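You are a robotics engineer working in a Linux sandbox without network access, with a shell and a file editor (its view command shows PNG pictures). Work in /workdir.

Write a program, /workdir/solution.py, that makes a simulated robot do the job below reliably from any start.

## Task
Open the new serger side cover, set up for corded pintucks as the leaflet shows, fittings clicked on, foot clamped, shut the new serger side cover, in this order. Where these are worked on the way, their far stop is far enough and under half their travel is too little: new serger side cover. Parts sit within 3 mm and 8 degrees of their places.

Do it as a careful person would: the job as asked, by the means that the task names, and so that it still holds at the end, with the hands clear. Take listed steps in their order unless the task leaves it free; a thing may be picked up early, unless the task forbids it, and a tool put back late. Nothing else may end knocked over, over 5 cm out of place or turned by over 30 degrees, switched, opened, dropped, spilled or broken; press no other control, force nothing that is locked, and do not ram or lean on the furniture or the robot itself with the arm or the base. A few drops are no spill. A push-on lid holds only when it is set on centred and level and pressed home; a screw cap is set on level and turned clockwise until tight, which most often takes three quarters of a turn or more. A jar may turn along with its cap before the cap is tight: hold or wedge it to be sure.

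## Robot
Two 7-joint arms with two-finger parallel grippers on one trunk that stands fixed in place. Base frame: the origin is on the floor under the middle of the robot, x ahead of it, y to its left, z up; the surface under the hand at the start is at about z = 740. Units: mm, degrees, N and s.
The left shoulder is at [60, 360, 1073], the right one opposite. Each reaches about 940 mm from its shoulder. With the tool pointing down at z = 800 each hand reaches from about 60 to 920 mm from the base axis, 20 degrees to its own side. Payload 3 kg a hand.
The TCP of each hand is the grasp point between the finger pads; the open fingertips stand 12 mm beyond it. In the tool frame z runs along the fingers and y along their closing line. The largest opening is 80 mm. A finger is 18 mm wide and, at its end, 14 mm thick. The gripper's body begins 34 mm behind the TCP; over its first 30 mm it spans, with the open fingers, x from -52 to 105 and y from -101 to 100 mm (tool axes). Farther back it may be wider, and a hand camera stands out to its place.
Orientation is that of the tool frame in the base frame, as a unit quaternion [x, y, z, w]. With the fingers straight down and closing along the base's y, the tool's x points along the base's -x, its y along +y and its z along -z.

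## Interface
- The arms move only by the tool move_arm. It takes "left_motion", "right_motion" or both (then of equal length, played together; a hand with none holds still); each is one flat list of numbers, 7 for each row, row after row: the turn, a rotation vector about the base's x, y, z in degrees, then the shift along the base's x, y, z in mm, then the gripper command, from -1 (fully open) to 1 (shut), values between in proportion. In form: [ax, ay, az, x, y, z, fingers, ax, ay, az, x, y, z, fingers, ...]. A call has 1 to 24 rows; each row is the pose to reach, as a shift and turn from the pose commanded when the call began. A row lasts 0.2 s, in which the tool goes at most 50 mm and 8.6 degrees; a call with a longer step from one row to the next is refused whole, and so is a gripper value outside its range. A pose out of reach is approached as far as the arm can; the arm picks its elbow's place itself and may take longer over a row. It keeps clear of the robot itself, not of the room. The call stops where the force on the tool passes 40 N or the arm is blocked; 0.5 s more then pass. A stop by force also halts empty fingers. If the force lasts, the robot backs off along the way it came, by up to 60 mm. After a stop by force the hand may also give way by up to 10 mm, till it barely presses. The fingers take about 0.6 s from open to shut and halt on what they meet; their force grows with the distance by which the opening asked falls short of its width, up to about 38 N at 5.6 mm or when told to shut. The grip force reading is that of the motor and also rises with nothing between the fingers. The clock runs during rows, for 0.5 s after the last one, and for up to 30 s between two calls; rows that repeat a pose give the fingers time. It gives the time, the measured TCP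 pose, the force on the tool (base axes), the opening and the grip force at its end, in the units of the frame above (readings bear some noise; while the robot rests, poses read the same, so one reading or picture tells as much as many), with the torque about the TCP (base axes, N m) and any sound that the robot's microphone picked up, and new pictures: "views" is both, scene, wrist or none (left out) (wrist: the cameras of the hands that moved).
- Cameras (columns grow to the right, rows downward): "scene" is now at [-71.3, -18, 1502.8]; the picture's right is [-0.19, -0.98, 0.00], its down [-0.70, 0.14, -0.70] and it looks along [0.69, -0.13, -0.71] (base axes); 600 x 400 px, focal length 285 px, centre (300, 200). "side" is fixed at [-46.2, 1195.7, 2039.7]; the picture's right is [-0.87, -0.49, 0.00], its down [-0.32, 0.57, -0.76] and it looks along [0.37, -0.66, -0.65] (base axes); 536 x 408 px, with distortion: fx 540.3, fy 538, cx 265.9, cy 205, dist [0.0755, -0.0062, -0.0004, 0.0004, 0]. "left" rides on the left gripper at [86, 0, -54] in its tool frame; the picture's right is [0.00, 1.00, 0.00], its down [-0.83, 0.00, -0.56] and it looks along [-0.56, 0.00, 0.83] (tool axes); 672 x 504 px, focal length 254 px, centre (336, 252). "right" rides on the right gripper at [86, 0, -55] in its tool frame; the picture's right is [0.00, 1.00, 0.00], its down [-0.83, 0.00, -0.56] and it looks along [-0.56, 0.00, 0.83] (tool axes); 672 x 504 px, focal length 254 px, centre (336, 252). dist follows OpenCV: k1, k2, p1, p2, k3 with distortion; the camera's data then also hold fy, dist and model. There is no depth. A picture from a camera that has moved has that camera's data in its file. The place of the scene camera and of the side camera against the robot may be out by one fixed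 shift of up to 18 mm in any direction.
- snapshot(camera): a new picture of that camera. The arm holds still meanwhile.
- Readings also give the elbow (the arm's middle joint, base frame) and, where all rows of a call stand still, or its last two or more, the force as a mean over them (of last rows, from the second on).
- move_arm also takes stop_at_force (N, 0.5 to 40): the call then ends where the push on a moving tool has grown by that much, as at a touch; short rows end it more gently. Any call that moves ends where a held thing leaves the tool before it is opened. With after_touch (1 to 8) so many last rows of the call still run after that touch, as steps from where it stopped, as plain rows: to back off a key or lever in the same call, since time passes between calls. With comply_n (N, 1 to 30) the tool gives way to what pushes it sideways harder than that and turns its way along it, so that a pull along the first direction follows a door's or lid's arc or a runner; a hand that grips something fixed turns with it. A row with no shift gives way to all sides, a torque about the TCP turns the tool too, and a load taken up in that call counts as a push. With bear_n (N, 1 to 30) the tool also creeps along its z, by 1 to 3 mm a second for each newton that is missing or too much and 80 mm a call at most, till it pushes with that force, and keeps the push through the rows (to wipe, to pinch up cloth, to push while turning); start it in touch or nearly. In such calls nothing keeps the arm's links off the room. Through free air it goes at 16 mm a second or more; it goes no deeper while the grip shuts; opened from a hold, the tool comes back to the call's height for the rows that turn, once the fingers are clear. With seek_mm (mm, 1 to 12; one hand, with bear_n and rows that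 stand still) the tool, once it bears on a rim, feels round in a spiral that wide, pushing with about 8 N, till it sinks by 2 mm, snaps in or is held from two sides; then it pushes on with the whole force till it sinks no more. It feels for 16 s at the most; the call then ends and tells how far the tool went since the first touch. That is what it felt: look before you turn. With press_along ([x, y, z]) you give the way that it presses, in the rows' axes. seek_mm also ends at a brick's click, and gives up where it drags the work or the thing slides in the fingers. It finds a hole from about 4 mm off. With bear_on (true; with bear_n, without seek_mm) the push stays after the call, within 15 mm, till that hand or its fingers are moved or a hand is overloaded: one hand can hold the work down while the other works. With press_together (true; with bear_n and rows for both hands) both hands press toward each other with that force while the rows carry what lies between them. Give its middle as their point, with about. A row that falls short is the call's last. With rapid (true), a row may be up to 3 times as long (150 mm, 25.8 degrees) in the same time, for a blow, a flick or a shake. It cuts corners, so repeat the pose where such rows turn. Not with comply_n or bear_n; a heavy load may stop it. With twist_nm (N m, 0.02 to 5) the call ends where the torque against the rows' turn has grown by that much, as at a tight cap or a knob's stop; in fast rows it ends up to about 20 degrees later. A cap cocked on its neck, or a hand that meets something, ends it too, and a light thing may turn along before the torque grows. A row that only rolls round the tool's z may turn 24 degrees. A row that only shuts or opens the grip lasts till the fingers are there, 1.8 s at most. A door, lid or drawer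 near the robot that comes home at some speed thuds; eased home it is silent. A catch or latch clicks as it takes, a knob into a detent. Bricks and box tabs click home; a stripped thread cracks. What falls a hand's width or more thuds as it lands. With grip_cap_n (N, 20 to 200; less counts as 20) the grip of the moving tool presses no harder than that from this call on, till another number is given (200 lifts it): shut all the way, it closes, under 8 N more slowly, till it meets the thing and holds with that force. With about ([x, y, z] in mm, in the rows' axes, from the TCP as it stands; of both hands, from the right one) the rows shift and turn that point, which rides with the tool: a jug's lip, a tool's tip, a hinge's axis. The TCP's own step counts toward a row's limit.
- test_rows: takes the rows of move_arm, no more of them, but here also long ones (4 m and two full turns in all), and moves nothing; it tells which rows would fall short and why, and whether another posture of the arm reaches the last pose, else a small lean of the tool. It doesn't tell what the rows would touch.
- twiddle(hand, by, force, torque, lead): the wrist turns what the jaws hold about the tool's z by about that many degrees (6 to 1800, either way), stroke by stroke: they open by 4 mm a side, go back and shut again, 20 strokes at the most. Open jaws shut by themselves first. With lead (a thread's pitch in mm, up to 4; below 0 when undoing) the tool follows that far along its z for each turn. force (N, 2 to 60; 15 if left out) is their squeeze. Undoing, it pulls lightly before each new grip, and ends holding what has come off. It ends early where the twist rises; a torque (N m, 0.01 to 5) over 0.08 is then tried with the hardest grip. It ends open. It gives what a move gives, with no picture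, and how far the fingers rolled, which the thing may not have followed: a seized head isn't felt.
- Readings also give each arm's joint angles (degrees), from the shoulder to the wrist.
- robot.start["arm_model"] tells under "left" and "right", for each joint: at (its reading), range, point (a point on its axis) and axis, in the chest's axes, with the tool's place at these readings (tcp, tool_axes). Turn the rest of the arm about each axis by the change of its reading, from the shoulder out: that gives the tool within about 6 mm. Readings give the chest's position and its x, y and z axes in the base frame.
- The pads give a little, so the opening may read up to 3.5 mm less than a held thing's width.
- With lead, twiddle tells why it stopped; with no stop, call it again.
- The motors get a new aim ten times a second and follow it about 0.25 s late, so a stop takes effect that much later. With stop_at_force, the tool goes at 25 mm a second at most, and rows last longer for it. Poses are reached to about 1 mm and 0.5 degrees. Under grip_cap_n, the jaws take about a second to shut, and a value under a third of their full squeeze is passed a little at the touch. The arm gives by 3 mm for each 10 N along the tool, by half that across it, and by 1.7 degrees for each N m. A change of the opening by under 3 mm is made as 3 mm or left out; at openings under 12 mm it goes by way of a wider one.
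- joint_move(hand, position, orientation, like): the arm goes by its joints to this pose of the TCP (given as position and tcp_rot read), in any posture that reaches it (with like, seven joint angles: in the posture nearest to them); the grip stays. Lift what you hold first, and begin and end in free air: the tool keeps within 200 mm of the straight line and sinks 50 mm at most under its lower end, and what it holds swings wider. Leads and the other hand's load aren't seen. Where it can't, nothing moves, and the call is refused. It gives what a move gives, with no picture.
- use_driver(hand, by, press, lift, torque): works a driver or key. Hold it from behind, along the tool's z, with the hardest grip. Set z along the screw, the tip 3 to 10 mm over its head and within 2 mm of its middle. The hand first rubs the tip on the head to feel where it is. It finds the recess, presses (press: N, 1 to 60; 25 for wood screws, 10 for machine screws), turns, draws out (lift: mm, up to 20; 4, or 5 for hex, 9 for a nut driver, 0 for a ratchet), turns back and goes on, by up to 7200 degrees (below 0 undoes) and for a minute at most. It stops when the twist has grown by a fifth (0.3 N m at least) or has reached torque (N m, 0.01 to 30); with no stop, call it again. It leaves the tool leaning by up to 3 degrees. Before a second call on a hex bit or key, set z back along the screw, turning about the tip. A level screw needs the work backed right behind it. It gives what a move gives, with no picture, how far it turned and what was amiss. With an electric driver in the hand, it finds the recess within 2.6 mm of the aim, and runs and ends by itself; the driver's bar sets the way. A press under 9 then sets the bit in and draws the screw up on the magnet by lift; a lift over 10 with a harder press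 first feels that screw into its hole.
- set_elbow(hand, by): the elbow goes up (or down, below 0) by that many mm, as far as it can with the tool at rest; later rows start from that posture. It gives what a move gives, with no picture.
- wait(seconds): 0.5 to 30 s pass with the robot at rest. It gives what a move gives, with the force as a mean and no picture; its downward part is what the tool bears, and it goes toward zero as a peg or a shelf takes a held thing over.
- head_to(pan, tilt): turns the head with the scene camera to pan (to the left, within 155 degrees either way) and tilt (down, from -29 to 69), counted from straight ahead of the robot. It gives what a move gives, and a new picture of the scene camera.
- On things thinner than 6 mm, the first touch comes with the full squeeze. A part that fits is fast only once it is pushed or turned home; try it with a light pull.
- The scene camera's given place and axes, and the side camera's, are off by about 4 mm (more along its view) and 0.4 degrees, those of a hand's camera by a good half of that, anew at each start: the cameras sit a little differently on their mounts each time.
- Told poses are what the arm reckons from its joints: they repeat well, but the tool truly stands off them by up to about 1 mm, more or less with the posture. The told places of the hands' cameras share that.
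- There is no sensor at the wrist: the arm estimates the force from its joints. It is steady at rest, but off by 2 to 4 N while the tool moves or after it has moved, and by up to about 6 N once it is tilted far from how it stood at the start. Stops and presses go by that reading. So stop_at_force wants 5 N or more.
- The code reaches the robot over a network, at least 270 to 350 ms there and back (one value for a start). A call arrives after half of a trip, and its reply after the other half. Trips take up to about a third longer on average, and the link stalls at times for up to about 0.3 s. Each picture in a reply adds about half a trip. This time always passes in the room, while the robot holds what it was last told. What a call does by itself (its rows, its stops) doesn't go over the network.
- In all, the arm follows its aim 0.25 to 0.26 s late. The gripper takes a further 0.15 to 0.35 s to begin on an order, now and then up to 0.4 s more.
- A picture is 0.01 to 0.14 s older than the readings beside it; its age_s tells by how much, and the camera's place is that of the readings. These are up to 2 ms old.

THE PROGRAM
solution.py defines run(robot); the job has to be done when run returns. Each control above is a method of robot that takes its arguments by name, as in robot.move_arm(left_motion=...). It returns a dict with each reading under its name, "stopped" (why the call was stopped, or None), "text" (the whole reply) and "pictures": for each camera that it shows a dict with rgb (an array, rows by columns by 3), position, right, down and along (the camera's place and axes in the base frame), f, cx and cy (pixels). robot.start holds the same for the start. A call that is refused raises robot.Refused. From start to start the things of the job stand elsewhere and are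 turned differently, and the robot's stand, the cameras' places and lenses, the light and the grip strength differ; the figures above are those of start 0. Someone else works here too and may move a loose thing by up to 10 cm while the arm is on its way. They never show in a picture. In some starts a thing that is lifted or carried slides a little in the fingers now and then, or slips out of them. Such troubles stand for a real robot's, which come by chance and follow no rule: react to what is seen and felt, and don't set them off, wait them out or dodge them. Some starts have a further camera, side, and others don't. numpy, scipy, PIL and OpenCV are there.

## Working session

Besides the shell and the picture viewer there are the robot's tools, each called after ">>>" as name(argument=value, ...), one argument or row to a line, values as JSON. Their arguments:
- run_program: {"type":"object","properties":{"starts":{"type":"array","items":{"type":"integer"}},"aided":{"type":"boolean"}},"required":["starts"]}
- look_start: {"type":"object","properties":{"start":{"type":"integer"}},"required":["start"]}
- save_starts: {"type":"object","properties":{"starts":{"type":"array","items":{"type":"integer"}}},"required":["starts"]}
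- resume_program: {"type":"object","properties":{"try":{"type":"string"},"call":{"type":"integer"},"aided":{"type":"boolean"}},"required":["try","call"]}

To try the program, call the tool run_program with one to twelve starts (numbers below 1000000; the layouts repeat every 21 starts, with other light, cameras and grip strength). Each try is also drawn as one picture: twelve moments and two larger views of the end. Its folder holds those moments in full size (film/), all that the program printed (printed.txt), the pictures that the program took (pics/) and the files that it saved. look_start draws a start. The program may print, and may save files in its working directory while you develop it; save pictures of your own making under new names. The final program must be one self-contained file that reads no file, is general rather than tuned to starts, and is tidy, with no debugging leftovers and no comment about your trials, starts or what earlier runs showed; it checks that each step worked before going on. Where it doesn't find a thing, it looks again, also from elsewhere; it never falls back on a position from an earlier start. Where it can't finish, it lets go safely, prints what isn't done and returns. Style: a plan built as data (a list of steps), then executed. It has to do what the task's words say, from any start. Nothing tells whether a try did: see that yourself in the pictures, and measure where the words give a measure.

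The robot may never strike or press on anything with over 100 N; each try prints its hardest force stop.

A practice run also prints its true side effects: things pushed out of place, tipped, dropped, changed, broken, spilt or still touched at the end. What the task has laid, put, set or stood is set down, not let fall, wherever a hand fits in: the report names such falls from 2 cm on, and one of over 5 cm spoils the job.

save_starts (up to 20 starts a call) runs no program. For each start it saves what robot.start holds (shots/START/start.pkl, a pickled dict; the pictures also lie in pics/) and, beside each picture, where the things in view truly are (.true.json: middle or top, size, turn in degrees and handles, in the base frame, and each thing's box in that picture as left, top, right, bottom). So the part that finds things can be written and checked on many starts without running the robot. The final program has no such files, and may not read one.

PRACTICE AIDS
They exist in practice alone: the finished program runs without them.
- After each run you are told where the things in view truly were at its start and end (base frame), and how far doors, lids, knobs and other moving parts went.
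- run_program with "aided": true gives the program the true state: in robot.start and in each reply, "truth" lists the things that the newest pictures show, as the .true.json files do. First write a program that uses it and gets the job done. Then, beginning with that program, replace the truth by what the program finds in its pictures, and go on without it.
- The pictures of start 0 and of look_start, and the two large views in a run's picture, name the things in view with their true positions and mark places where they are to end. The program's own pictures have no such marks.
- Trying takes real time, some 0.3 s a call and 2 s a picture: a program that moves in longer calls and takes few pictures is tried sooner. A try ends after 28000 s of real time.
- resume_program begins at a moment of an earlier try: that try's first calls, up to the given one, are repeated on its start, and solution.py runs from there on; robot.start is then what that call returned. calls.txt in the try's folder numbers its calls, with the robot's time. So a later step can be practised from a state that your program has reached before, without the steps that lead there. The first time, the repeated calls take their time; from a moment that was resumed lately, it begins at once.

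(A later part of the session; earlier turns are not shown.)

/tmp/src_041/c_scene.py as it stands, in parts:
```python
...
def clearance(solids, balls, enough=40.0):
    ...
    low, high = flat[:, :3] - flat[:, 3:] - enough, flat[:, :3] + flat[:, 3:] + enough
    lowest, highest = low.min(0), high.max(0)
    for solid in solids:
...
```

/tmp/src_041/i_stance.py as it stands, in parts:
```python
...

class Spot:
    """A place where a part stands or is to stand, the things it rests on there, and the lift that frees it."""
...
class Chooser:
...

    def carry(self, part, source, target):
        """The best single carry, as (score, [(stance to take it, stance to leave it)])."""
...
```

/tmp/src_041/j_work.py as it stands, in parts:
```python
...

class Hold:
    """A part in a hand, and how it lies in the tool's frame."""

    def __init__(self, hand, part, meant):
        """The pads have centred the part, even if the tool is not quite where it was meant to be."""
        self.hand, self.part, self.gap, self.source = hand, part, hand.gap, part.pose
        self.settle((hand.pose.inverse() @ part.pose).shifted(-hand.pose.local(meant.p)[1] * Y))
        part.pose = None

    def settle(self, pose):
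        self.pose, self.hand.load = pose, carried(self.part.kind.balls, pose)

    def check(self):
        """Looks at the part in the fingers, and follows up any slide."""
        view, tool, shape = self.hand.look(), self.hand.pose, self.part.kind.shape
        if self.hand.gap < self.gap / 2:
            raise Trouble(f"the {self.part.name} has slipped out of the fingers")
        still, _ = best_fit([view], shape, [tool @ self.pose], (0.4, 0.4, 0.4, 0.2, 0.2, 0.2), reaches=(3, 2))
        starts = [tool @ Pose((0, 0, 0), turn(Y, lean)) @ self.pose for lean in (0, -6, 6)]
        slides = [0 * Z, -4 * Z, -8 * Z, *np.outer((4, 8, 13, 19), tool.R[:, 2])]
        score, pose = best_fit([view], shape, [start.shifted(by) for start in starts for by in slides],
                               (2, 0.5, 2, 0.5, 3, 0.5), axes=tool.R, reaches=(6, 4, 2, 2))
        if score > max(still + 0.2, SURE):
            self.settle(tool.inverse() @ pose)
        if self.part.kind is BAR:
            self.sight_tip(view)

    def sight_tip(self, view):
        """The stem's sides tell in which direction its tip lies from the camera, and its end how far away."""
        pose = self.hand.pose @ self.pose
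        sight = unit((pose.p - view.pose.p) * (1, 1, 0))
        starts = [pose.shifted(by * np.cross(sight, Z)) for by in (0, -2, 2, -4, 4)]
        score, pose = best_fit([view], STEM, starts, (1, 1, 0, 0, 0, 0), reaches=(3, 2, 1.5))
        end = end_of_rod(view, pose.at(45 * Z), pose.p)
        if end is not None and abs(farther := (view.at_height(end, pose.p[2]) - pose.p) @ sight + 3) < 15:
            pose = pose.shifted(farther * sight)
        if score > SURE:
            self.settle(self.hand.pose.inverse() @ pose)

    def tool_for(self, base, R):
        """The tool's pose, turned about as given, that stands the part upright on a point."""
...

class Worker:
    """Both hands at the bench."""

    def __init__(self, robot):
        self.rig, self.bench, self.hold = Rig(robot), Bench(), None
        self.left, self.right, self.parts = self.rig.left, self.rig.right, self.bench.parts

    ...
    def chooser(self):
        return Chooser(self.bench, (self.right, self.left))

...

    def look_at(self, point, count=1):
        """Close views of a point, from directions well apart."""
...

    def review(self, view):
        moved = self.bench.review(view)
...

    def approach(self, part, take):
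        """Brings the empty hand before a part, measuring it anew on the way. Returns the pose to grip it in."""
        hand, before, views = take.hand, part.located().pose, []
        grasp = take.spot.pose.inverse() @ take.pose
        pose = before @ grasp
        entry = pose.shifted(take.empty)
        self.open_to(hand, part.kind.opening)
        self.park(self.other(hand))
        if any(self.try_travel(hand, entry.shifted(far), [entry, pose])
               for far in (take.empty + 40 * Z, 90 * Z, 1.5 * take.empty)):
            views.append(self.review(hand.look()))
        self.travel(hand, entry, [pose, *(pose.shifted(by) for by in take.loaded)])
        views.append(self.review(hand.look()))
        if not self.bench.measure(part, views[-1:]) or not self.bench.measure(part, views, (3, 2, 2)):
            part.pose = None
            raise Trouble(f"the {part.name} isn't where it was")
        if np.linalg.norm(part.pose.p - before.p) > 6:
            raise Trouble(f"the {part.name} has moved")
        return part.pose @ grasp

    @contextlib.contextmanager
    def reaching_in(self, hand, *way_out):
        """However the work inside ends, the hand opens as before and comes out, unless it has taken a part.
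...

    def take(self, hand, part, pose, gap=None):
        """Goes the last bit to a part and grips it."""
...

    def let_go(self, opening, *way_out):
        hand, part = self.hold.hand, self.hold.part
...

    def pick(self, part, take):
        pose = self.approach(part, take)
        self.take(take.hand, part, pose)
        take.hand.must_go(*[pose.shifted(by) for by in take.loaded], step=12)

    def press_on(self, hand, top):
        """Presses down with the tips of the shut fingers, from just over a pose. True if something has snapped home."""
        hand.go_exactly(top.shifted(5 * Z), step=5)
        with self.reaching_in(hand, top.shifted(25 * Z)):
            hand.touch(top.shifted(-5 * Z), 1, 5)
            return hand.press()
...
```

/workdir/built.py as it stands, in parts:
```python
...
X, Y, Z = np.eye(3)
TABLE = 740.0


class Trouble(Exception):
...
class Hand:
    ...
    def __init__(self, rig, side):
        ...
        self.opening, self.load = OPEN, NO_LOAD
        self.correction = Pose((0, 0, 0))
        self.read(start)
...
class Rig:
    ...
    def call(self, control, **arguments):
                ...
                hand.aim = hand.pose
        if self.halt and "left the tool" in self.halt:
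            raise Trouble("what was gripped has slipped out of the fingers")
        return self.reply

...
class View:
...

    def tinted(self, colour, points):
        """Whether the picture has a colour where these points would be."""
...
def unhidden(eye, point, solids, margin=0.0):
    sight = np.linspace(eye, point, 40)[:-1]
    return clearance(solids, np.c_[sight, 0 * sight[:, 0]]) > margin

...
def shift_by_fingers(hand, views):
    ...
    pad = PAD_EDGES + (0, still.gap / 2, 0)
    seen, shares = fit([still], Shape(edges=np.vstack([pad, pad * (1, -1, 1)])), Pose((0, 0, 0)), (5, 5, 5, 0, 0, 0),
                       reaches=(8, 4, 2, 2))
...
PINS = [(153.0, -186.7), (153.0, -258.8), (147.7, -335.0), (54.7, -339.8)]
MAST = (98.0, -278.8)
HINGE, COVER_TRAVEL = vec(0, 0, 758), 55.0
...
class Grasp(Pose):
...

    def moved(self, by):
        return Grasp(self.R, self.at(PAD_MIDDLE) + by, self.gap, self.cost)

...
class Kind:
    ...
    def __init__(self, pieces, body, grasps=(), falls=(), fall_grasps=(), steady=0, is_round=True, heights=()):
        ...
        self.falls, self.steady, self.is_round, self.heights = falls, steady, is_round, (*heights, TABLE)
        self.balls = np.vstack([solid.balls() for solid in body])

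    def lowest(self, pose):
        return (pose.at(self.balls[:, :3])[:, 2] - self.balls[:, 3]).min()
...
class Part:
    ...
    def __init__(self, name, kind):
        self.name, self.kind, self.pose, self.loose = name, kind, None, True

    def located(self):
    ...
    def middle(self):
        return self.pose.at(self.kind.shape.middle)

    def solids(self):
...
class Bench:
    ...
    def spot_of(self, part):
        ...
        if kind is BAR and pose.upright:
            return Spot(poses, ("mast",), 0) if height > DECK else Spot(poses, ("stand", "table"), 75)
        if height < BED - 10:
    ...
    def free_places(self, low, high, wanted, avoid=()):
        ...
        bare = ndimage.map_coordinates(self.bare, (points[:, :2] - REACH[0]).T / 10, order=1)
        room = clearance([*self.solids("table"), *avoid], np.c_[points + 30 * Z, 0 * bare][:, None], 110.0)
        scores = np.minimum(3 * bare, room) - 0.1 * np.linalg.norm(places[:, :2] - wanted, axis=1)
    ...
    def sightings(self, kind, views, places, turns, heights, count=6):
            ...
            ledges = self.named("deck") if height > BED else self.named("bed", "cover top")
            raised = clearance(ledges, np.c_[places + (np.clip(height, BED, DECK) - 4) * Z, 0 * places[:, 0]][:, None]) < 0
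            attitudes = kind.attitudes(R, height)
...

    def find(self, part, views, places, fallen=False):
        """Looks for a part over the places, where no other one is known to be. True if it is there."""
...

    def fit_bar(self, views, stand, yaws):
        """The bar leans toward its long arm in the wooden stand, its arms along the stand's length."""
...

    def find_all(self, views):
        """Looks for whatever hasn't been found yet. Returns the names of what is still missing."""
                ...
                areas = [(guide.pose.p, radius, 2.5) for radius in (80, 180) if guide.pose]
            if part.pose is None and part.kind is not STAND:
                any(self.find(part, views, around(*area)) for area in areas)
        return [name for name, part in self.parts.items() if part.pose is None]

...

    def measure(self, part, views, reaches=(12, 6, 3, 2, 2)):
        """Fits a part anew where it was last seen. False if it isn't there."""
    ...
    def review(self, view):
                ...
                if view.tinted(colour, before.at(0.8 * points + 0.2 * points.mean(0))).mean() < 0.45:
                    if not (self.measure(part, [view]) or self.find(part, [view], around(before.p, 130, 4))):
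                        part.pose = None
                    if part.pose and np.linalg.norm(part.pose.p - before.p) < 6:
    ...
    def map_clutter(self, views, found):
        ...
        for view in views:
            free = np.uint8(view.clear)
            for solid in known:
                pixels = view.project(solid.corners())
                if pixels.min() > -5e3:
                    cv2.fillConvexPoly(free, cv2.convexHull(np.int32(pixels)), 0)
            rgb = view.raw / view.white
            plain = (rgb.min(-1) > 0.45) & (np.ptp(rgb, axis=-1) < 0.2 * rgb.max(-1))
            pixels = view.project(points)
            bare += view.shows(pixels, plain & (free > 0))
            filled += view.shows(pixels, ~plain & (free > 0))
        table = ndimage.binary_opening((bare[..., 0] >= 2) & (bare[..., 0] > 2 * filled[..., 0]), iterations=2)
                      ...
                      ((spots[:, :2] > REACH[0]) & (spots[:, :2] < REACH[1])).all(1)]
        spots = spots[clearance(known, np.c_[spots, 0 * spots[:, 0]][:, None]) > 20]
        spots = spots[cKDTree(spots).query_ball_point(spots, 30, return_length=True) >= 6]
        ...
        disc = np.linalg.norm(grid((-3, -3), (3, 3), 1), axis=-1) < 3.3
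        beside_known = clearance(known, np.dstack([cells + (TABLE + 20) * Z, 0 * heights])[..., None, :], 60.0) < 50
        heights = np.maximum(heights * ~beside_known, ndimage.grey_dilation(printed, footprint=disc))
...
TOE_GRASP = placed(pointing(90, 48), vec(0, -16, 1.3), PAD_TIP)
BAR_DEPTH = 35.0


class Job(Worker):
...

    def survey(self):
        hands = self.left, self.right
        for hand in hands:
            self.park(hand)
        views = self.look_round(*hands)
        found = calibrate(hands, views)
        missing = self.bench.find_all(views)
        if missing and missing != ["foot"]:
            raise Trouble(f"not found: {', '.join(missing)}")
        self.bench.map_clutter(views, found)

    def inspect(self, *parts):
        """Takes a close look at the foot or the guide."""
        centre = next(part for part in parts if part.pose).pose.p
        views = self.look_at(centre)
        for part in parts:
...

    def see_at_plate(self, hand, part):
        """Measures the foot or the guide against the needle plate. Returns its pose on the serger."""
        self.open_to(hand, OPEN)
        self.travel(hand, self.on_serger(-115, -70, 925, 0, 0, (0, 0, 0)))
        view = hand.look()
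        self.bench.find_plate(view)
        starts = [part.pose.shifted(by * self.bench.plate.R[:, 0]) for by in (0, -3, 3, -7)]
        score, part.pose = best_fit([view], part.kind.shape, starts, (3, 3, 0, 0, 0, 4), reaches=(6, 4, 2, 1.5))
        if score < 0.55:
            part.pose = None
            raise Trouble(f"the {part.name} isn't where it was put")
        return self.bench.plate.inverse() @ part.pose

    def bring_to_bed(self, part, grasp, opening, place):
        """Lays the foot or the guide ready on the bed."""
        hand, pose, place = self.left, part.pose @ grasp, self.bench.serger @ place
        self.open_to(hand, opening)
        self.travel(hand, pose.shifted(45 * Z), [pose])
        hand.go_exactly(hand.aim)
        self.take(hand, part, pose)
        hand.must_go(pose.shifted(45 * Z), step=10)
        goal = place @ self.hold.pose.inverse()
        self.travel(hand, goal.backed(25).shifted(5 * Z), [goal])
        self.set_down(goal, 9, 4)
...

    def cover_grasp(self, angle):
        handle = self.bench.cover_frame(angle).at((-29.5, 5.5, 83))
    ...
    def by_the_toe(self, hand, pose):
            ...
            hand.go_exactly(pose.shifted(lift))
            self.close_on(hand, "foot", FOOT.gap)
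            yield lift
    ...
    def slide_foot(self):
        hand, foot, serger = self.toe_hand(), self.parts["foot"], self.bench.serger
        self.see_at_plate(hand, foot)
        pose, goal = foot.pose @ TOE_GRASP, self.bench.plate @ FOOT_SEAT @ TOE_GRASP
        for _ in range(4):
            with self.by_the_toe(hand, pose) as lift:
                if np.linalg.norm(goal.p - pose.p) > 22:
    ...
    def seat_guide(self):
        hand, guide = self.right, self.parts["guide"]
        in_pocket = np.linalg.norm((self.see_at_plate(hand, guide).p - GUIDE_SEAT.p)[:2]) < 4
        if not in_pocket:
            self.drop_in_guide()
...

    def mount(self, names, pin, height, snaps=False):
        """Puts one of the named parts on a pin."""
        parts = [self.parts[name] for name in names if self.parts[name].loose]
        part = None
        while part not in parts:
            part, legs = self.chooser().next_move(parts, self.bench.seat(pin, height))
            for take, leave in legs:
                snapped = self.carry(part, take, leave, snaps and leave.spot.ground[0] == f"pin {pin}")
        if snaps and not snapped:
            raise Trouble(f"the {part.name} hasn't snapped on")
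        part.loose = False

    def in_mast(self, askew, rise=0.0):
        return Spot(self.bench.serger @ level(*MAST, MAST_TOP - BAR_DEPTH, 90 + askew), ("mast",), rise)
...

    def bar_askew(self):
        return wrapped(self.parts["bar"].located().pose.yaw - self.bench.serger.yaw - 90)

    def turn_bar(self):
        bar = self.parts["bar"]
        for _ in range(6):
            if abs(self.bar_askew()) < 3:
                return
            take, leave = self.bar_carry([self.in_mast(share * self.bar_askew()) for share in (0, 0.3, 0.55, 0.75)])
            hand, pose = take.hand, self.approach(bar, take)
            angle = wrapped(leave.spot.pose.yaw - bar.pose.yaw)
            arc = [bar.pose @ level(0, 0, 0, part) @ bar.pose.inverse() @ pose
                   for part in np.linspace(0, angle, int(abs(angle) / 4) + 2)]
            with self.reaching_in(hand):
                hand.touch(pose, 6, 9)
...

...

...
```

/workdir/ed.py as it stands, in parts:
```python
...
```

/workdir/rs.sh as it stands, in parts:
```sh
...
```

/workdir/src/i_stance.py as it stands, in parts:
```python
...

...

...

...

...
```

```bash
cd /workdir && cat > /tmp/e2.py <<'EOF'
import sys;sys.path.insert(0,'/workdir')
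from ed import *
sub('g_parts','''        self.name, self.kind, self.pose, self.loose = name, kind, None, True
''','''        self.name, self.kind, self.pose, self.seen, self.loose = name, kind, None, None, True

    def unplace(self):
        self.seen, self.pose = self.middle(), None
''')
sub('g_parts','''        return self.pose.at(self.kind.shape.middle)
''','''        return self.pose.at(self.kind.shape.middle) if self.pose else self.seen

    def is_at(self, pose, tolerance):
        return self.located().pose.upright and np.linalg.norm(self.pose.p - pose.p) < tolerance
''')
sub('g_parts','''    def moved(self, by):
        return Grasp(self.R, self.at(PAD_MIDDLE) + by, self.gap, self.cost)''','''    def altered(self, shift, cost):
        return Grasp(self.R, self.at(PAD_MIDDLE) + shift, self.gap, self.cost + cost)''')
sub('i_stance','''    """Finds the roomiest way to carry a part, as the bench stands now."""

    def __init__(self, bench, hands):
        self.bench, self.hands = bench, hands
''','''    """Finds the roomiest way to carry a part, as the bench stands now. With a whim, it may choose another."""

    def __init__(self, bench, hands, whim=0.0):
        self.bench, self.hands, self.whim = bench, hands, whim
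''')
sub('i_stance','''        return [grasp.moved(dip * pose.R[2]) for grasp in (part.kind.grasps if pose.upright else part.kind.fall_grasps)
''','''        return [grasp.altered(dip * pose.R[2], self.whim * CHANCE.random())
                for grasp in (part.kind.grasps if pose.upright else part.kind.fall_grasps)
''')
sub('a_math','TABLE = 740.0\n','TABLE = 740.0\nCHANCE = np.random.default_rng(1)\n')
sub('i_stance','''        away = [Post(part.pose.p - 100 * Z, 200, 60)]
        if self.bench.serger.local(part.pose.p)[1] > -100:''','''        away = [Post(part.middle() - 100 * Z, 200, 60)]
        if self.bench.serger.local(part.middle())[1] > -100:''')
open('/workdir/src/i_stance.py','a').write('''
    def way_down(self, hand, part, grasp):
        """A stance in which a hand can put down what it holds: standing, or else lying."""
        for R in [np.eye(3)] * (part.kind is not BAR) + part.kind.falls:
            for stop in self.stops(part, R)[::-1]:
                if leave := self.stance(hand, part, stop, grasp):
                    return leave
        raise Trouble(f"there is no place to put the {part.name} down")
''')
sub('d_hand','''        if self.halt and "left the tool" in self.halt:
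''','''        if self.halt and "left the tool" in self.halt:
            self.left.load = self.right.load = NO_LOAD
''')
sub('d_hand','self.correction = Pose((0, 0, 0))','self.correction = ORIGIN')
sub('f_mount','Shape(edges=np.vstack([pad, pad * (1, -1, 1)])), Pose((0, 0, 0)),','Shape(edges=np.vstack([pad, pad * (1, -1, 1)])), ORIGIN,')

between('j_work','class Hold:','    def sight_tip','''class Hold:
    """A part in a hand, and how it lies in the tool's frame."""

    def __init__(self, hand, part, meant):
        """The pads have centred the part, even if the tool is not quite where it was meant to be."""
        self.hand, self.part, self.gap = hand, part, hand.gap
        self.settle((hand.pose.inverse() @ part.pose).shifted(-hand.pose.local(meant.p)[1] * Y))
        part.unplace()

    def settle(self, pose):
        self.pose, self.hand.load = pose, carried(self.part.kind.balls, pose)

    def is_lost(self):
        return self.hand.load is NO_LOAD or self.hand.gap < self.gap / 2

    def grasp(self):
        tool = self.pose.inverse()
        return Grasp(tool.R, tool.at(PAD_MIDDLE), self.gap)

    def tool_for(self, leave):
        """The tool's pose that brings the part where a stance lets it go, as it lies in the fingers now."""
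        return leave.pose @ leave.grasp.inverse() @ self.pose.inverse()

    def check(self):
        """Looks at the part in the fingers, and follows up any slide; the fingers hide too much of the smallest ones."""
        if self.is_lost():
            raise Trouble(f"the {self.part.name} has slipped out of the fingers")
        if self.part.kind in (FOOT, GUIDE):
            return
        view, tool, shape = self.hand.look(), self.hand.pose, self.part.kind.shape
        still, _ = best_fit([view], shape, [tool @ self.pose], (0.4, 0.4, 0.4, 0.2, 0.2, 0.2), reaches=(3, 2))
        starts = [tool @ Pose((0, 0, 0), turn(Y, lean)) @ self.pose for lean in (0, -6, 6)]
        slides = [0 * Z, -4 * Z, -8 * Z, *np.outer((4, 8, 13, 19), tool.R[:, 2])]
        score, pose = best_fit([view], shape, [start.shifted(by) for start in starts for by in slides],
                               (2, 0.5, 2, 0.5, 3, 0.5), axes=tool.R, reaches=(6, 4, 2, 2))
        if score > max(still + 0.2, SURE):
            self.settle(tool.inverse() @ pose)
        if self.part.kind is BAR and (tool @ self.pose).upright:
            self.sight_tip(view)

''')
between('j_work','    def tool_for(self, base, R):','class Worker:','\n')
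s=open('/workdir/src/j_work.py').read().replace('\n\n\n\nclass Worker','\n\n\nclass Worker');open('/workdir/src/j_work.py','w').write(s)
sub('j_work','''        self.rig, self.bench, self.hold = Rig(robot), Bench(), None
''','''        self.rig, self.bench, self.hold, self.first_views, self.whim = Rig(robot), Bench(), None, [], 0.0
''')
sub('j_work','Chooser(self.bench, (self.right, self.left))','Chooser(self.bench, (self.right, self.left), self.whim)')
between('j_work','    def look_at(self','    def review','''    def look_at(self, point, size, count):
        """Close views of something at a point, from directions well apart."""
        views, machine = [], self.bench.named(*SERGER_BODY, *COVER_BODY)
        for hand in sorted((self.left, self.right), key=lambda hand: np.linalg.norm(hand.home.p - point)):
            for distance, tilt, roll in itertools.product((55, 110), (0, 30, -30, -60), (-45, 0, 45, -90, 90, -135, 135)):
                pose = placed(pointing(hand.middle + roll * hand.chain.handed, tilt), point, (35, 0, distance + size / 2))
                eye = pose.at(HAND_CAMERA.p)
                if (len(views) < count and all(unit(eye - point) @ unit(view.pose.p - point) < 0.85 for view in views) and
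                        hand.chain.spare(pose) > 0 and unhidden(eye, point + 10 * Z, machine)):
                    self.open_to(hand, OPEN)
                    self.park(self.other(hand))
                    if self.try_travel(hand, pose):
                        views.append(hand.look())
        return views

    def spot(self, part, point, count=2):
        """Finds a part from close by, round a point. False if it isn't there."""
        views = self.look_at(point, part.kind.size, count)
        if not (part.pose and part.pose.upright and self.bench.measure(part, views, least=0.8) or
                self.bench.find(part, views, around(point, 130, 3), True)):
            part.pose = None
        return part.pose is not None

    def inspect(self, part, count=2):
        part.seen = part.middle()
        self.spot(part, part.seen, count)
        part.located()

    def follow_up(self, hand, part, pose):
        """Measures a part where it should be now: from where the hand is, or else from other sides."""
        part.pose = pose
        if not self.bench.measure(part, [hand.look()]):
            self.inspect(part)

''')
between('j_work','    def approach(self','    @contextlib','''    def approach(self, part, take):
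        """Brings the empty hand before a part, measuring it anew on the way. Returns the pose to grip it in."""
        hand, entry, views = take.hand, take.pose.shifted(take.empty), []
        part.pose = take.place
        self.open_to(hand, take.grasp.opening)
        self.park(self.other(hand))
        if any(self.try_travel(hand, entry.shifted(far), [entry, take.pose])
               for far in (take.empty + 40 * Z, 90 * Z, 1.5 * take.empty)):
            views.append(self.review(hand.look()))
        self.travel(hand, entry, [take.pose, *(take.pose.shifted(by) for by in take.loaded)])
        views.append(self.review(hand.look()))
        if not self.bench.measure(part, views[-1:]) or not self.bench.measure(part, views, (3, 2, 2)):
            self.inspect(part)
            raise Trouble(f"the {part.name} wasn't seen as expected")
        change = take.place.inverse() @ part.pose
        if max(np.linalg.norm(change.p), np.linalg.norm(rotation_vector(change.R))) > 6:
            raise Trouble(f"the {part.name} has moved")
        pose = part.pose @ take.grasp
        hand.go_exactly(pose.shifted(take.empty), step=10)
        return pose

''')
between('j_work','    def take(self','    def let_go','')
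between('j_work','    def pick(self','    def press_on','''    def pick(self, part, take):
        hand, pose = take.hand, self.approach(part, take)
        with self.reaching_in(hand, hand.aim):
            if hand.touch(pose, 6, 9) > 3:
                raise Trouble(f"something is in the way to the {part.name}")
            self.close_on(hand, part.name, take.grasp.gap)
            self.hold = Hold(hand, part, pose)
        hand.must_go(*[hand.aim.shifted(by) for by in take.loaded], step=12)

''')
between('j_work','    def carry(self',None,'''    def onto_flat(self, leave):
        goal = self.hold.tool_for(leave)
        for by in leave.loaded[:0:-1]:
            leave.hand.must_go(goal.shifted(by), goal.shifted(leave.loaded[0]), step=12)
        self.set_down(goal, min(leave.spot.rise - 3, 15), 4)

    def onto_pin(self, leave):
        goal, rise = self.hold.tool_for(leave), leave.spot.rise
        height = self.set_down(goal, rise - 4, 3 if leave.spot.offset is ORIGIN else 0)
        if height > 6 and self.feel_in(goal, height) > 6:
            leave.hand.go(goal.shifted(rise * Z), step=10)
            raise Trouble(f"the {self.hold.part.name} doesn't go down on its pin")

    def into_mast(self, leave):
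        """The stem's tip is least sure along the line of sight, so the tries are spread along that first."""
        hand, rise = leave.hand, leave.spot.rise
        sight = unit((leave.place.p - hand.pose.at(HAND_CAMERA.p)) * (1, 1, 0))
        for offset in (*np.outer((0, 3.5, -3.5, 7, -7), sight), *np.outer((3.5, -3.5), np.cross(sight, Z))):
            goal = self.hold.tool_for(leave).shifted(offset)
            if -4 < self.set_down(goal, rise - 10, 7) < 8:
                return
            hand.must_go(goal.shifted(rise * Z), step=10)
            self.hold.check()
        raise Trouble("the thread bar doesn't go into the mast")

    def put(self, leave, snaps=False):
        """Brings the held part to a spot, lets it go there, and measures where it has come to rest."""
        hand, part, ground = leave.hand, self.hold.part, leave.spot.ground[0]
        way_in = [leave.pose.shifted(by) for by in reversed(leave.loaded)]
        self.travel(hand, way_in[0], way_in[1:] + [leave.pose])
        self.hold.check()
        (self.into_mast if ground == "mast" else self.onto_pin if ground.startswith("pin") else self.onto_flat)(leave)
        snapped = not snaps or hand.press()
        self.let_go(leave.grasp.opening, hand.pose.shifted(leave.empty))
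        self.follow_up(hand, part, leave.place)
        if not snapped:
            raise Trouble(f"the {part.name} hasn't snapped on")

    def bring(self, parts, targets, snaps=False):
        """Brings one of the parts to one of the targets, in as many carries as it takes. Returns that part."""
        for _ in range(8):
            there = [part for part in parts if not snaps and part.is_at(targets[0].poses[0], 4)]
            if there:
                return there[0]
            _, part, take, leave = self.chooser().next_leg(parts, targets)
            self.pick(part, take)
            self.put(leave, snaps and leave.spot in targets)
            if leave.spot in targets:
                if not part.is_at(leave.place, 4 if leave.spot.ground[0] != "bed" else 12):
                    raise Trouble(f"the {part.name} doesn't stand where it was put")
                return part
        raise Trouble(f"the {parts[0].name} doesn't get to its place")

    def seek(self, part, views):
        """Looks closely wherever the views suggest that a lost part is, and then where they can't see."""
        for pose in self.bench.candidates(part, views, around(part.seen, 500, 5), True)[:4]:
            part.pose = pose
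            if self.spot(part, part.middle()):
                return
        nooks = self.bench.serger.at(NOOKS)
        below = vec(*part.seen[:2], min(part.seen[2], self.bench.floor_at(part.seen) + 10))
        for point in [below, *sorted(nooks, key=lambda nook: np.linalg.norm((nook - part.seen)[:2]))]:
            if self.spot(part, point, 1) and self.spot(part, part.middle()):
                return

    def search(self):
        """Looks the table over again, for what is lost and for whatever that has hit."""
        views = self.look_round(self.left, self.right)
        for view in views:
            view.compare(min(self.first_views, key=lambda first: np.linalg.norm(first.pose.p - view.pose.p)))
        for part in self.parts.values():
            if part.loose and part.pose and part.kind not in (FOOT, GUIDE, STAND) and not self.bench.measure(part, views):
                part.unplace()
        for part in sorted(self.parts.values(), key=lambda part: -part.kind.size):
            if part.pose is None:
                self.seek(part, views)

    def recover(self):
        """After a trouble: frees the hands, and finds again what has been lost sight of."""
        if self.hold and self.hold.is_lost():
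            hand, part = self.hold.hand, self.hold.part
            part.seen, hand.load, self.hold = hand.pose.at(self.hold.pose.at(part.kind.shape.middle)), NO_LOAD, None
        if self.hold:
            self.put(self.chooser().way_down(self.hold.hand, self.hold.part, self.hold.grasp()))
        if self.first_views and any(part.pose is None for part in self.parts.values()):
            self.search()
''')
sub('j_work','''

class Hold:''','''NOOKS = [(-90, -250, TABLE), (-165, -100, TABLE), (0, -350, TABLE), (110, -385, TABLE), (225, -270, TABLE),
         (170, -110, TABLE), (20, -130, BED), (-70, -70, BED), (120, -230, DECK), (0, 110, TABLE)]


class Hold:''')
sub('g_parts','''        self.balls = np.vstack([solid.balls() for solid in body])
''','''        self.balls = np.vstack([solid.balls() for solid in body])
        self.size = np.linalg.norm(np.ptp(self.shape.corners, axis=0))
''')

between('k_job','    def survey(self):','    def see_at_plate','''    def survey(self):
        hands = self.left, self.right
        for hand in hands:
            self.park(hand)
        views = self.look_round(*hands)
        found = calibrate(hands, views)
        missing = self.bench.find_all(views)
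        if missing == ["foot"]:
            self.parts["foot"].seen = self.parts["guide"].middle()
        elif missing:
            raise Trouble(f"not found: {', '.join(missing)}")
        self.bench.map_clutter(views, found)
        self.first_views = views

''')
between('k_job','    def see_at_plate','    def cover_grasp','''    def see_at_plate(self, hand, part):
        """Measures the foot or the guide against the needle plate. Returns its pose on the serger."""
        self.open_to(hand, OPEN)
        self.travel(hand, self.on_serger(-115, -70, 925, 0, 0, (0, 0, 0)))
        view = hand.look()
        self.bench.find_plate(view)
        starts = [part.pose.shifted(by * self.bench.plate.R[:, 0]) for by in (0, -3, 3, -7)]
        score, pose = best_fit([view], part.kind.shape, starts, (3, 3, 0, 0, 0, 4), reaches=(6, 4, 2, 1.5))
        if score < 0.55:
            self.inspect(part)
            raise Trouble(f"the {part.name} isn't where it was put")
        part.pose = pose
        return self.bench.plate.inverse() @ pose

    def lay(self, name, place):
        """Lays the foot or the guide ready on the bed, unless it lies there about as it should."""
        part, place = self.parts[name], self.bench.serger @ place
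        if part.pose is None or not part.is_at(place, 40):
            self.inspect(part, 1)
        if not part.is_at(place, 12) or abs(wrapped(part.pose.yaw - place.yaw)) > 15:
            self.bring([part], [Spot([place], ("bed", "cover top"), 12)])

''')
sub('k_job','self.close_on(hand, "foot", FOOT.gap)','self.close_on(hand, "foot", 18)')
sub('k_job','''        hand, foot, serger = self.toe_hand(), self.parts["foot"], self.bench.serger
        self.see_at_plate(hand, foot)
''','''        hand, foot, serger = self.toe_hand(), self.parts["foot"], self.bench.serger
        if not foot.is_at(serger @ FOOT_SEAT, 25):
            self.lay("foot", FOOT_READY)
        self.see_at_plate(hand, foot)
''')
sub('k_job','''        in_pocket = np.linalg.norm((self.see_at_plate(hand, guide).p - GUIDE_SEAT.p)[:2]) < 4
''','''        if not guide.is_at(self.bench.serger @ GUIDE_SEAT, 8):
            self.lay("guide", GUIDE_READY)
        in_pocket = np.linalg.norm((self.see_at_plate(hand, guide).p - GUIDE_SEAT.p)[:2]) < 4
''')
between('k_job','    def mount(self','    def bar_askew','''    def mount(self, names, pin, height, snaps=False):
        """Puts one of the named parts on a pin. A holder may slide down the last bit, where no hand fits in."""
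        parts, seat = [self.parts[name] for name in names if self.parts[name].loose], self.bench.seat(pin, height)
        self.bring(parts, [seat] + [seat.raised(8), seat.raised(17)] * (parts[0].kind is HOLDER), snaps).loose = False

    def in_mast(self, askew, rise, cost):
        return Spot([self.bench.serger @ level(*MAST, MAST_TOP - BAR_DEPTH, 90 + askew)], ("mast",), rise, cost)

    def raise_bar(self):
        self.bring([self.parts["bar"]],
                   [self.in_mast(askew, BAR_DEPTH + 20, 0.03 * abs(askew)) for askew in range(-180, 180, 20)])

''')
between('k_job','    def turn_bar(self):','    def click_bar','''    def turn_bar(self):
        bar = self.parts["bar"]
        self.raise_bar()
        for _ in range(6):
            if abs(self.bar_askew()) < 3:
                return
            masts = [self.in_mast(share * self.bar_askew(), 0, 6 * share) for share in (0, 0.3, 0.55, 0.75)]
            _, _, take, leave = self.chooser().next_leg([bar], masts)
            hand, pose = take.hand, self.approach(bar, take)
            angle = wrapped(leave.place.yaw - bar.pose.yaw)
            arc = [spun(pose, part, bar.pose.p) for part in np.linspace(0, angle, int(abs(angle) / 4) + 2)]
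            with self.reaching_in(hand, take.empty):
                hand.touch(pose, 6, 9)
                self.close_on(hand, "thread bar", take.grasp.gap)
                hand.play(arc + arc[-1:])
                bar.pose = spun(bar.pose, heading(hand.pose.R[:, 2]) - heading(pose.R[:, 2]), bar.pose.p)
            self.follow_up(hand, bar, bar.pose)
        raise Trouble("the thread bar doesn't come round")

''')
sub('k_job','self.confirm(hand, bar, bar.pose)','self.follow_up(hand, bar, bar.pose)')
sub('k_job','Job.lay_foot)','Job.lay, "foot", FOOT_READY)')
sub('k_job','Job.lay_guide)','Job.lay, "guide", GUIDE_READY)')
sub('k_job','''            if attempt:
                job.recover()
''','''            job.whim = min(attempt, 3.0)
            if attempt:
                job.recover()
''')
sub('k_job','TRIES = 6','TRIES = 8')
sub('i_stance','''            for stop in self.way_stops(part):
''','''            for stop in self.way_stops(part) if source.rise else ():
''')

between('h_bench','    def find(self, part','    def fit_bar','''    def candidates(self, part, views, places, fallen=False):
        """The poses in which a part seems to rest over the places, where no other one is; the likeliest first."""
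        kind, upright = part.kind, [np.eye(3)]
        if kind is BAR:
            found = self.bar_sightings(views, places)
        else:
            found = self.sightings(kind, views, places, upright, kind.heights)
        if fallen and kind is not BAR:
            found += self.sightings(kind, views, places, kind.falls, [TABLE], 4)
            found += self.sightings(kind, views, places, upright + kind.falls, [BED, DECK], 2)
            found += [self.refit(part, views, self.serger @ level(*pin, height)) for pin, height in self.seats(kind)]
        if part.pose:
            found.append(self.refit(part, views, part.pose))
        others = [other.middle() for other in self.parts.values() if other.pose and other is not part and other.kind is not STAND]
        centre, poses = places.mean(0), []
        for score, pose in sorted(found, key=lambda pair: 3e-4 * np.linalg.norm((pair[1].p - centre)[:2]) * fallen -
                                  pair[0] - 0.04 * pair[1].upright):
            middle = pose.at(kind.shape.middle)
            if score > SURE and all(np.linalg.norm(middle - other) > 20 for other in others):
                poses.append(pose)
                others.append(middle)
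        return poses

    def find(self, part, views, places, fallen=False):
        poses = self.candidates(part, views, places, fallen)
        part.pose = poses[0] if poses else part.pose
        return bool(poses)

    @staticmethod
    def seats(kind):
        """The pins that a kind of part goes on, and how high it sits there."""
        if kind in (REEL, CAP):
            return [(PINS[3], DECK + 36 * (kind is CAP))]
        return [(pin, DECK + 4 * (kind is not HOLDER)) for pin in PINS[:3] if kind.is_round]

    def bar_sightings(self, views, places):
        """Where the thread bar seems to be: in the mast, or anywhere among what is new in the views."""
        in_mast = [self.serger @ level(*MAST, MAST_TOP - BAR_DEPTH, yaw) for yaw in range(0, 360, 10)]
        found = [best_fit(views, BAR.shape, in_mast, (0.5, 0.5, 1, 0.5, 0.5, 5), reaches=(8, 4, 2, 2))]
        for pose in tees(self.novelties(views, places)):
            near = [view for view in views if view.shows(view.project(pose.at(150 * Z)))]
            found.append(best_fit(near, BAR.shape, [pose], (5, 5, 5, 3, 3, 3), reaches=(6, 4, 3, 2, 1.5)))
        return found

    def novelties(self, views, places):
        """Points over the places that several views show as new, apart from the things that are known."""
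        cells = (places[:, None] + np.arange(TABLE + 4, MAST_TOP + 100, 5)[:, None] * Z).reshape(-1, 3)
        votes, known = np.zeros(len(cells), np.int8), self.named(*self.parts, *COVER_BODY)
        for view in (view for view in views if "new" in view.masks):
            votes += view.shows(view.project(cells), view.masks["new"] & ~view.covered_by(known))
        cells = cells[votes >= 4]
        return cells[clearance(self.solids("table", "clutter"), np.c_[cells, 0 * cells[:, 0]][:, None]) > 0] if len(cells) else cells

    def floor_at(self, point):
        """How high the top is that lies under a point."""
        return next((level for level, names in ((DECK, ["deck"]), (BED, ["bed", "cover top"]))
                     if point[2] > level and clearance(self.named(*names), [(*point[:2], level - 4, 0)]) < 0), TABLE)

''')
sub('h_bench','''            if part.pose is None and part.kind is not STAND:
                any(self.find(part, views, around(*area)) for area in areas)
''','''            if part.pose is None and part.kind is BAR:
                any(self.fit_bar(views, stand, (0, 180)) for area in areas
                    for _, stand in self.sightings(STAND, views, around(*area), [np.eye(3)], [TABLE], 10))
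            elif part.pose is None and part.kind is not STAND:
                any(self.find(part, views, around(*area)) for area in areas)
''')
between('h_bench','    def measure(self','    def review','''    @staticmethod
    def refit(part, views, pose, reaches=(12, 6, 3, 2, 2)):
        leeway = (0.5, 0.5, 1, 0.5, 0.5, 5) if part.kind is BAR and pose.upright else part.kind.leeway(pose)
        return best_fit(views, part.kind.shape, [pose], leeway, reaches=reaches)

    def measure(self, part, views, reaches=(12, 6, 3, 2, 2), least=SURE):
        """Fits a part anew where it was last seen. False if it isn't there."""
        if part.kind is BAR and self.spot_of(part).ground[0] == "stand":
            stand = self.parts["stand"].pose
            return self.fit_bar(views, stand, [part.pose.yaw - stand.yaw])
        score, pose = self.refit(part, views, part.pose, reaches)
        if score > least:
            part.pose = pose
        return score > least

''')
sub('h_bench','''around(before.p, 130, 4))):
                        part.pose = None''','''around(before.p, 130, 4))):
                        part.unplace()''')
sub('h_bench','''            free = np.uint8(view.clear)
            for solid in known:
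                pixels = view.project(solid.corners())
                if pixels.min() > -5e3:
                    cv2.fillConvexPoly(free, cv2.convexHull(np.int32(pixels)), 0)
            rgb = view.raw / view.white
''','''            free, rgb = view.clear & ~view.covered_by(known), view.raw / view.white
''')
sub('h_bench','plain & (free > 0))\n            filled += view.shows(pixels, ~plain & (free > 0))','plain & free)\n            filled += view.shows(pixels, ~plain & free)')
sub('e_eye','''    def tinted(self''','''    def covered_by(self, solids):
        mask = np.zeros(self.clear.shape, np.uint8)
        for pixels in (self.project(solid.corners()) for solid in solids):
            if pixels.min() > -5e3:
                cv2.fillConvexPoly(mask, cv2.convexHull(np.int32(pixels)), 1)
        return mask > 0

    def tinted(self''')
sub('h_bench','''class Spot:''','''def tees(points, count=6):
    """The poses of the thread bar in which it best follows a cloud of points, from threes of them drawn at random."""
    if len(points) < 30:
        return []
    a, b, c = points[CHANCE.integers(len(points), size=(3, 20000))]
    along = unit(b - a + 1e-6)
    joints = a + along * np.sum((c - a) * along, 1, keepdims=True)
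    stem, span, *arms = (np.linalg.norm(run, axis=1) for run in (joints - c, b - a, a - joints, b - joints))
    fitting = (stem > 50) & (stem < 180) & (span > 70) & (np.maximum(*arms) < 175)
    along, joints, up = along[fitting], joints[fitting], unit((joints - c)[fitting])
    probes = joints[:, None] + np.concatenate([along[:, None] * np.linspace(-85, 165, 18)[:, None],
                                               up[:, None] * np.linspace(-170, -15, 12)[:, None]], 1)
    scores = np.maximum(1 - cKDTree(points).query(probes, distance_upper_bound=10)[0] / 10, 0).mean(1)
    return [placed(np.c_[along[k], np.cross(up[k], along[k]), up[k]], joints[k], 174 * Z) for k in np.argsort(-scores)[:count]]


class Spot:''')
sub('k_job','BAR_DEPTH = 35.0\n','')
sub('g_parts','MAST = (98.0, -278.8)','MAST, BAR_DEPTH = (98.0, -278.8), 35.0')
EOF
python /tmp/e2.py && python -c "import dev" && grep -n "len(cells) else\|def clearance" -A1 src/*.py | head
```

```text
src/c_scene.py:86:def clearance(solids, balls, enough=40.0):
src/c_scene.py-87-    """The least distance from balls (one set, or a stack of sets) to the solids."""
--
src/h_bench.py:192:        return cells[clearance(self.solids("table", "clutter"), np.c_[cells, 0 * cells[:, 0]][:, None]) > 0] if len(cells) else cells
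src/h_bench.py-193-
```

```bash
cd /workdir && cat > /tmp/e3.py <<'EOF'
import sys;sys.path.insert(0,'/workdir')
from ed import *
between('h_bench','''        if kind is BAR:
            found = self.bar_sightings''','        if part.pose:\n            found.append','''        if kind is BAR:
            found = [self.refit(part, views, stand @ level(0, 0, 10, yaw)) for yaw in (0, 180)
                     for score, stand in self.sightings(STAND, views, places, upright, [TABLE], 10)[:3] if score > SURE / 2]
            found += self.stray_bars(views, places) if fallen else []
        else:
            found = self.sightings(kind, views, places, upright, kind.heights)
            if fallen:
                found += self.sightings(kind, views, places, kind.falls, [TABLE], 4)
                found += self.sightings(kind, views, places, upright + kind.falls, [BED, DECK], 2)
                found += [self.refit(part, views, self.serger @ level(*pin, height)) for pin, height in self.seats(kind)]
''')
sub('h_bench','''            found = [self.refit(part, views, stand @ level(0, 0, 10, yaw)) for yaw in (0, 180)
                     for score, stand in self.sightings(STAND, views, places, upright, [TABLE], 10)[:3] if score > SURE / 2]
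''','''            stands = self.sightings(STAND, views, places, upright, [TABLE], 10)[:4]
            found = [self.refit(part, views, stand @ level(0, 0, 10, yaw)) for _, stand in stands for yaw in (0, 180)]
''')
sub('h_bench','def bar_sightings','def stray_bars')
sub('h_bench','''        part.pose = poses[0] if poses else part.pose
        return bool(poses)
''','''        if poses:
            self.note(part, poses[0])
        return bool(poses)

    def note(self, part, pose):
        part.pose = pose
        if part.kind is BAR and in_stand(pose):
            self.parts["stand"].pose = level(*pose.p[:2], TABLE, pose.yaw)
''')
between('h_bench','    def fit_bar(self','    def find_all','')
between('h_bench','            if part.pose is None and part.kind is BAR:','                any(self.find(part','            if part.pose is None and part.kind is not STAND:\n')
between('h_bench','''        leeway = (0.5, 0.5, 1''','    def review','''        if part.kind is BAR and in_stand(pose):
            return fit_in_stand(views, level(*pose.p[:2], TABLE, pose.yaw))
        leeway = (0.5, 0.5, 1, 0.5, 0.5, 5) if part.kind is BAR and pose.upright else part.kind.leeway(pose)
        return best_fit(views, part.kind.shape, [pose], leeway, reaches=reaches)

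    def measure(self, part, views, reaches=(12, 6, 3, 2, 2), least=SURE):
        """Fits a part anew where it was last seen. False if it isn't there."""
        score, pose = self.refit(part, views, part.pose, reaches)
        if score > least:
            self.note(part, pose)
        return score > least

''')
sub('h_bench','''def tees(points''','''def in_stand(bar):
    return bar.upright and bar.p[2] < TABLE + 25


def fit_in_stand(views, stand):
    """Fits the wooden stand, and then the thread bar in it, which leans a little toward its long arm: (support, pose)."""
    near = [stand.shifted(by) for by in (0 * Z, *rings((5, 0), (10, 0), count=5))]
    stands, stand = best_fit(views, STAND.shape, near, STAND.leeway(stand), reaches=(5, 3, 2, 1.5))
    score, pose = best_fit(views, BAR_IN_STAND, [stand @ Pose(10 * Z, turn(Y, 0.5))], (0.1, 0.1, 0.1, 0.1, 0.1, 3),
                           reaches=(6, 4, 3, 2, 2))
    return score * (stands > SURE), pose


def tees(points''')
sub('h_bench','''return Spot(poses, ("mast",), 0) if height > DECK else Spot(poses, ("stand", "table"), 75)''','''return Spot(poses, ("stand", "table"), 75) if in_stand(pose) else Spot(poses, ("mast",), 0)''')
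sub('h_bench','''        cells = cells[votes >= 4]
        return cells[clearance(self.solids("table", "clutter"), np.c_[cells, 0 * cells[:, 0]][:, None]) > 0] if len(cells) else cells
''','''        return cells[votes >= 4][distances(self.solids("table", "clutter"), cells[votes >= 4]) > 0]
''')
sub('c_scene','lowest, highest = low.min(0), high.max(0)','lowest, highest = low.min(0, initial=np.inf), high.max(0, initial=-np.inf)')
open('/workdir/src/c_scene.py','a').write('''

def distances(solids, points, enough=40.0):
    """The distance from each of the points to the solids."""
    return clearance(solids, np.insert(points, 3, 0, axis=-1)[..., None, :], enough)
''')
sub('h_bench','''clearance([*self.solids("table"), *avoid], np.c_[points + 30 * Z, 0 * bare][:, None], 110.0)''','''distances([*self.solids("table"), *avoid], points + 30 * Z, 110.0)''')
sub('h_bench','''clearance(ledges, np.c_[places + (np.clip(height, BED, DECK) - 4) * Z, 0 * places[:, 0]][:, None])''','''distances(ledges, places + (np.clip(height, BED, DECK) - 4) * Z)''')
sub('h_bench','''clearance(known, np.c_[spots, 0 * spots[:, 0]][:, None])''','distances(known, spots)')
sub('h_bench','''clearance(known, np.dstack([cells + (TABLE + 20) * Z, 0 * heights])[..., None, :], 60.0)''','distances(known, cells + (TABLE + 20) * Z, 60.0)')
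sub('h_bench','''clearance(self.named(*names), [(*point[:2], level - 4, 0)]) < 0), TABLE)''','''distances(self.named(*names), vec(*point[:2], level - 4)) < 0), TABLE)''')
sub('h_bench','''        return next((level for level, names in ((DECK, ["deck"]), (BED, ["bed", "cover top"]))
                     if point[2] > level and distances(self.named(*names), vec(*point[:2], level - 4)) < 0), TABLE)''','''        return next((top for top, names in ((DECK, ["deck"]), (BED, ["bed", "cover top"]))
                     if point[2] > top and distances(self.named(*names), vec(*point[:2], top - 4)) < 0), TABLE)''')
sub('f_fit','''    sight = np.linspace(eye, point, 40)[:-1]
    return clearance(solids, np.c_[sight, 0 * sight[:, 0]]) > margin''','''    return distances(solids, np.linspace(eye, point, 40)[:-1]).min() > margin''')
sub('j_work','''            part.pose = pose
            if self.spot(part, part.middle()):''','''            self.bench.note(part, pose)
            if self.spot(part, part.middle()):''')
# dev tail
between('devtail.py',"_wrap(Chooser,'fixed_carry'","_wrap(Bench,'find_plate'","")
between('devtail.py',"_wrap(Chooser,'next_move'","_play=Hand.play","""def _tl(R): return round(math.copysign(math.degrees(math.acos(-R[2,2])),tilt_of(R)))
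_wrap(Chooser,'next_leg',lambda c,o,t,*a:_log('  move',o.part.name,o.take.hand.side,'tilt',_tl(o.take.pose.R),_tl(o.leave.pose.R),'az',round(o.take.hand.azimuth(o.take.pose.R)),round(o.take.hand.azimuth(o.leave.pose.R)),'room',round(o.take.score),round(o.leave.score),_r(o.take.loaded[0],0),o.leave.spot.ground[0],_pp(o.leave.place),'offset',_r(o.leave.spot.offset.p[2]),_r(rotation_vector(o.leave.spot.offset.R),0),f'{t:.0f}s'))
_wrap(Bench,'candidates',lambda b,o,t,p,v,pl,f=False:f and _log('  candidates',p.name,len(v),[_pp(x) for x in o[:4]],f'{t:.0f}s'))
_wrap(Hand,'take_route',lambda h,o,t,s,r:len(h.load) and _log('  carried',len(r),'top',round(max(x.pose.p[2] for x in r))))
""")
sub('devtail.py',"lean {math.degrees(math.acos(min(1,abs(P.R[2,2])))):.1f}","lean {math.degrees(math.acos(np.clip(P.R[2,2],-1,1))):.0f}")
sub('devtail.py',"s=h.pose;_VIEWS[-1]['next_hold']=(s.p,s.R);o=_chk(h)","s=h.pose;o=_chk(h)")
sub('devtail.py',"hold=j.hold and pick(j.hold,'leave'),","first=[(v.hand.side,_flat(v.pose)) for v in j.first_views],hold=j.hold and pick(j.hold,'leave'),")
sub('devtail.py',"import zlib as _z","""_hi=Hold.__init__
def _hin(h,*a): _hi(h,*a);_log('  HOLD',h.part.name,h.gap)
Hold.__init__=_hin
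import zlib as _z""")
EOF
python /tmp/e3.py && python -c "import dev" && cat rs.sh; cat t_run.py; ls t_*.py; cat t_bench.py 2>/dev/null | head -30
```

```text
#!/bin/bash
# rs.sh RUN_startS N [exp.py] : solution.py that resumes the program's state at call N
cd /workdir; (cat src/*.py devtail.py; echo "_RESUME=_pickle.loads(_z.decompress(_b64.b64decode('$(cat runs/$1/state_$2.b64)')))"; [ -n "$3" ] && cat $3) > solution.py; python -m py_compile solution.py && python -m pyflakes solution.py 2>/dev/null | head -5; wc -c solution.py
from t_fit import *
def load(run):
    """views of a full dev run, keyed by call number"""
    import re
    d=[x for x in glob.glob(f'/workdir/runs/{run}*') if os.path.isdir(x)][0]
    s=int(d.split('start')[1]);rig=Rig(Fake(s%21))
    P=pickle.load(open(d+'/views.pkl','rb'))
    for h in (rig.left,rig.right): h.correction=Pose(*P['corr'][h.side])
    fs=sorted(glob.glob(d+'/pics/*_left.png')+glob.glob(d+'/pics/*_right.png'))[2:]
    assert len(fs)==len(P['views']),(len(fs),len(P['views']))
    class L(dict):
        def __missing__(self,n):
            k=[i for i,v in enumerate(P['views']) if v['n']==n][0];v=P['views'][k]
            self[n]=load_view(rig,fs[k],v['gap'],Pose(*v['tool']));self[n].truth=v.get('truth');self[n].name=str(n);return self[n]
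    V=L();V.ns=[v['n'] for v in P['views']]
    return rig,V,(Pose(*P['serger']) if P['serger'] else None),s
t_bar.py
t_bench.py
t_cache.py
t_cal.py
t_choose.py
t_close.py
t_col.py
t_dbg.py
t_dbg2.py
t_drop.py
t_fin.py
t_find.py
t_fit.py
t_fixed.py
t_hold.py
t_ik.py
t_lay.py
t_mach.py
t_place.py
t_run.py
t_shape.py
t_stage.py
t_stand.py
t_state.py
t_tmp.py
t_var.py
from t_fit import *
import time,built
ims=[]
for run in (RUNS if len(sys.argv)<2 else [r for r in RUNS if r.split('start')[1] in sys.argv[1:]]):
    rig,vs,s=cached(run);T=truth(s,vs);F=true_frame(s);t0=time.time()
    b=Bench();miss=b.find_all(vs);t1=time.time()
    line=[]
    for n,p in b.parts.items():
        if p.pose is None: continue
        k='stand' if n=='bar' else n.split()[0];t=min((q for kk,q in T if kk==k),key=lambda q:np.linalg.norm(q.p-p.pose.p))
        sc=support(fit(vs,p.kind.shape,p.pose,(0,)*6,reaches=(1.5,))[1])
        line.append(f"{n[:3]} {np.linalg.norm((t.p-p.pose.p)[:2]):.1f}"+('' if p.kind.is_round else f"/{wrapped(t.yaw-p.pose.yaw):.0f}")+f" {sc*100:.0f}")
    b.map_clutter(vs,matches(vs))
    print(s,miss,np.round(F.local(b.serger.p)[:2],1),round(b.serger.yaw,2),', '.join(line),f'{t1-t0:.0f}s {time.time()-t1:.0f}s',flush=True)
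    pickle.dump(b,open(f'v/bench_{s}.pkl','wb'))
```

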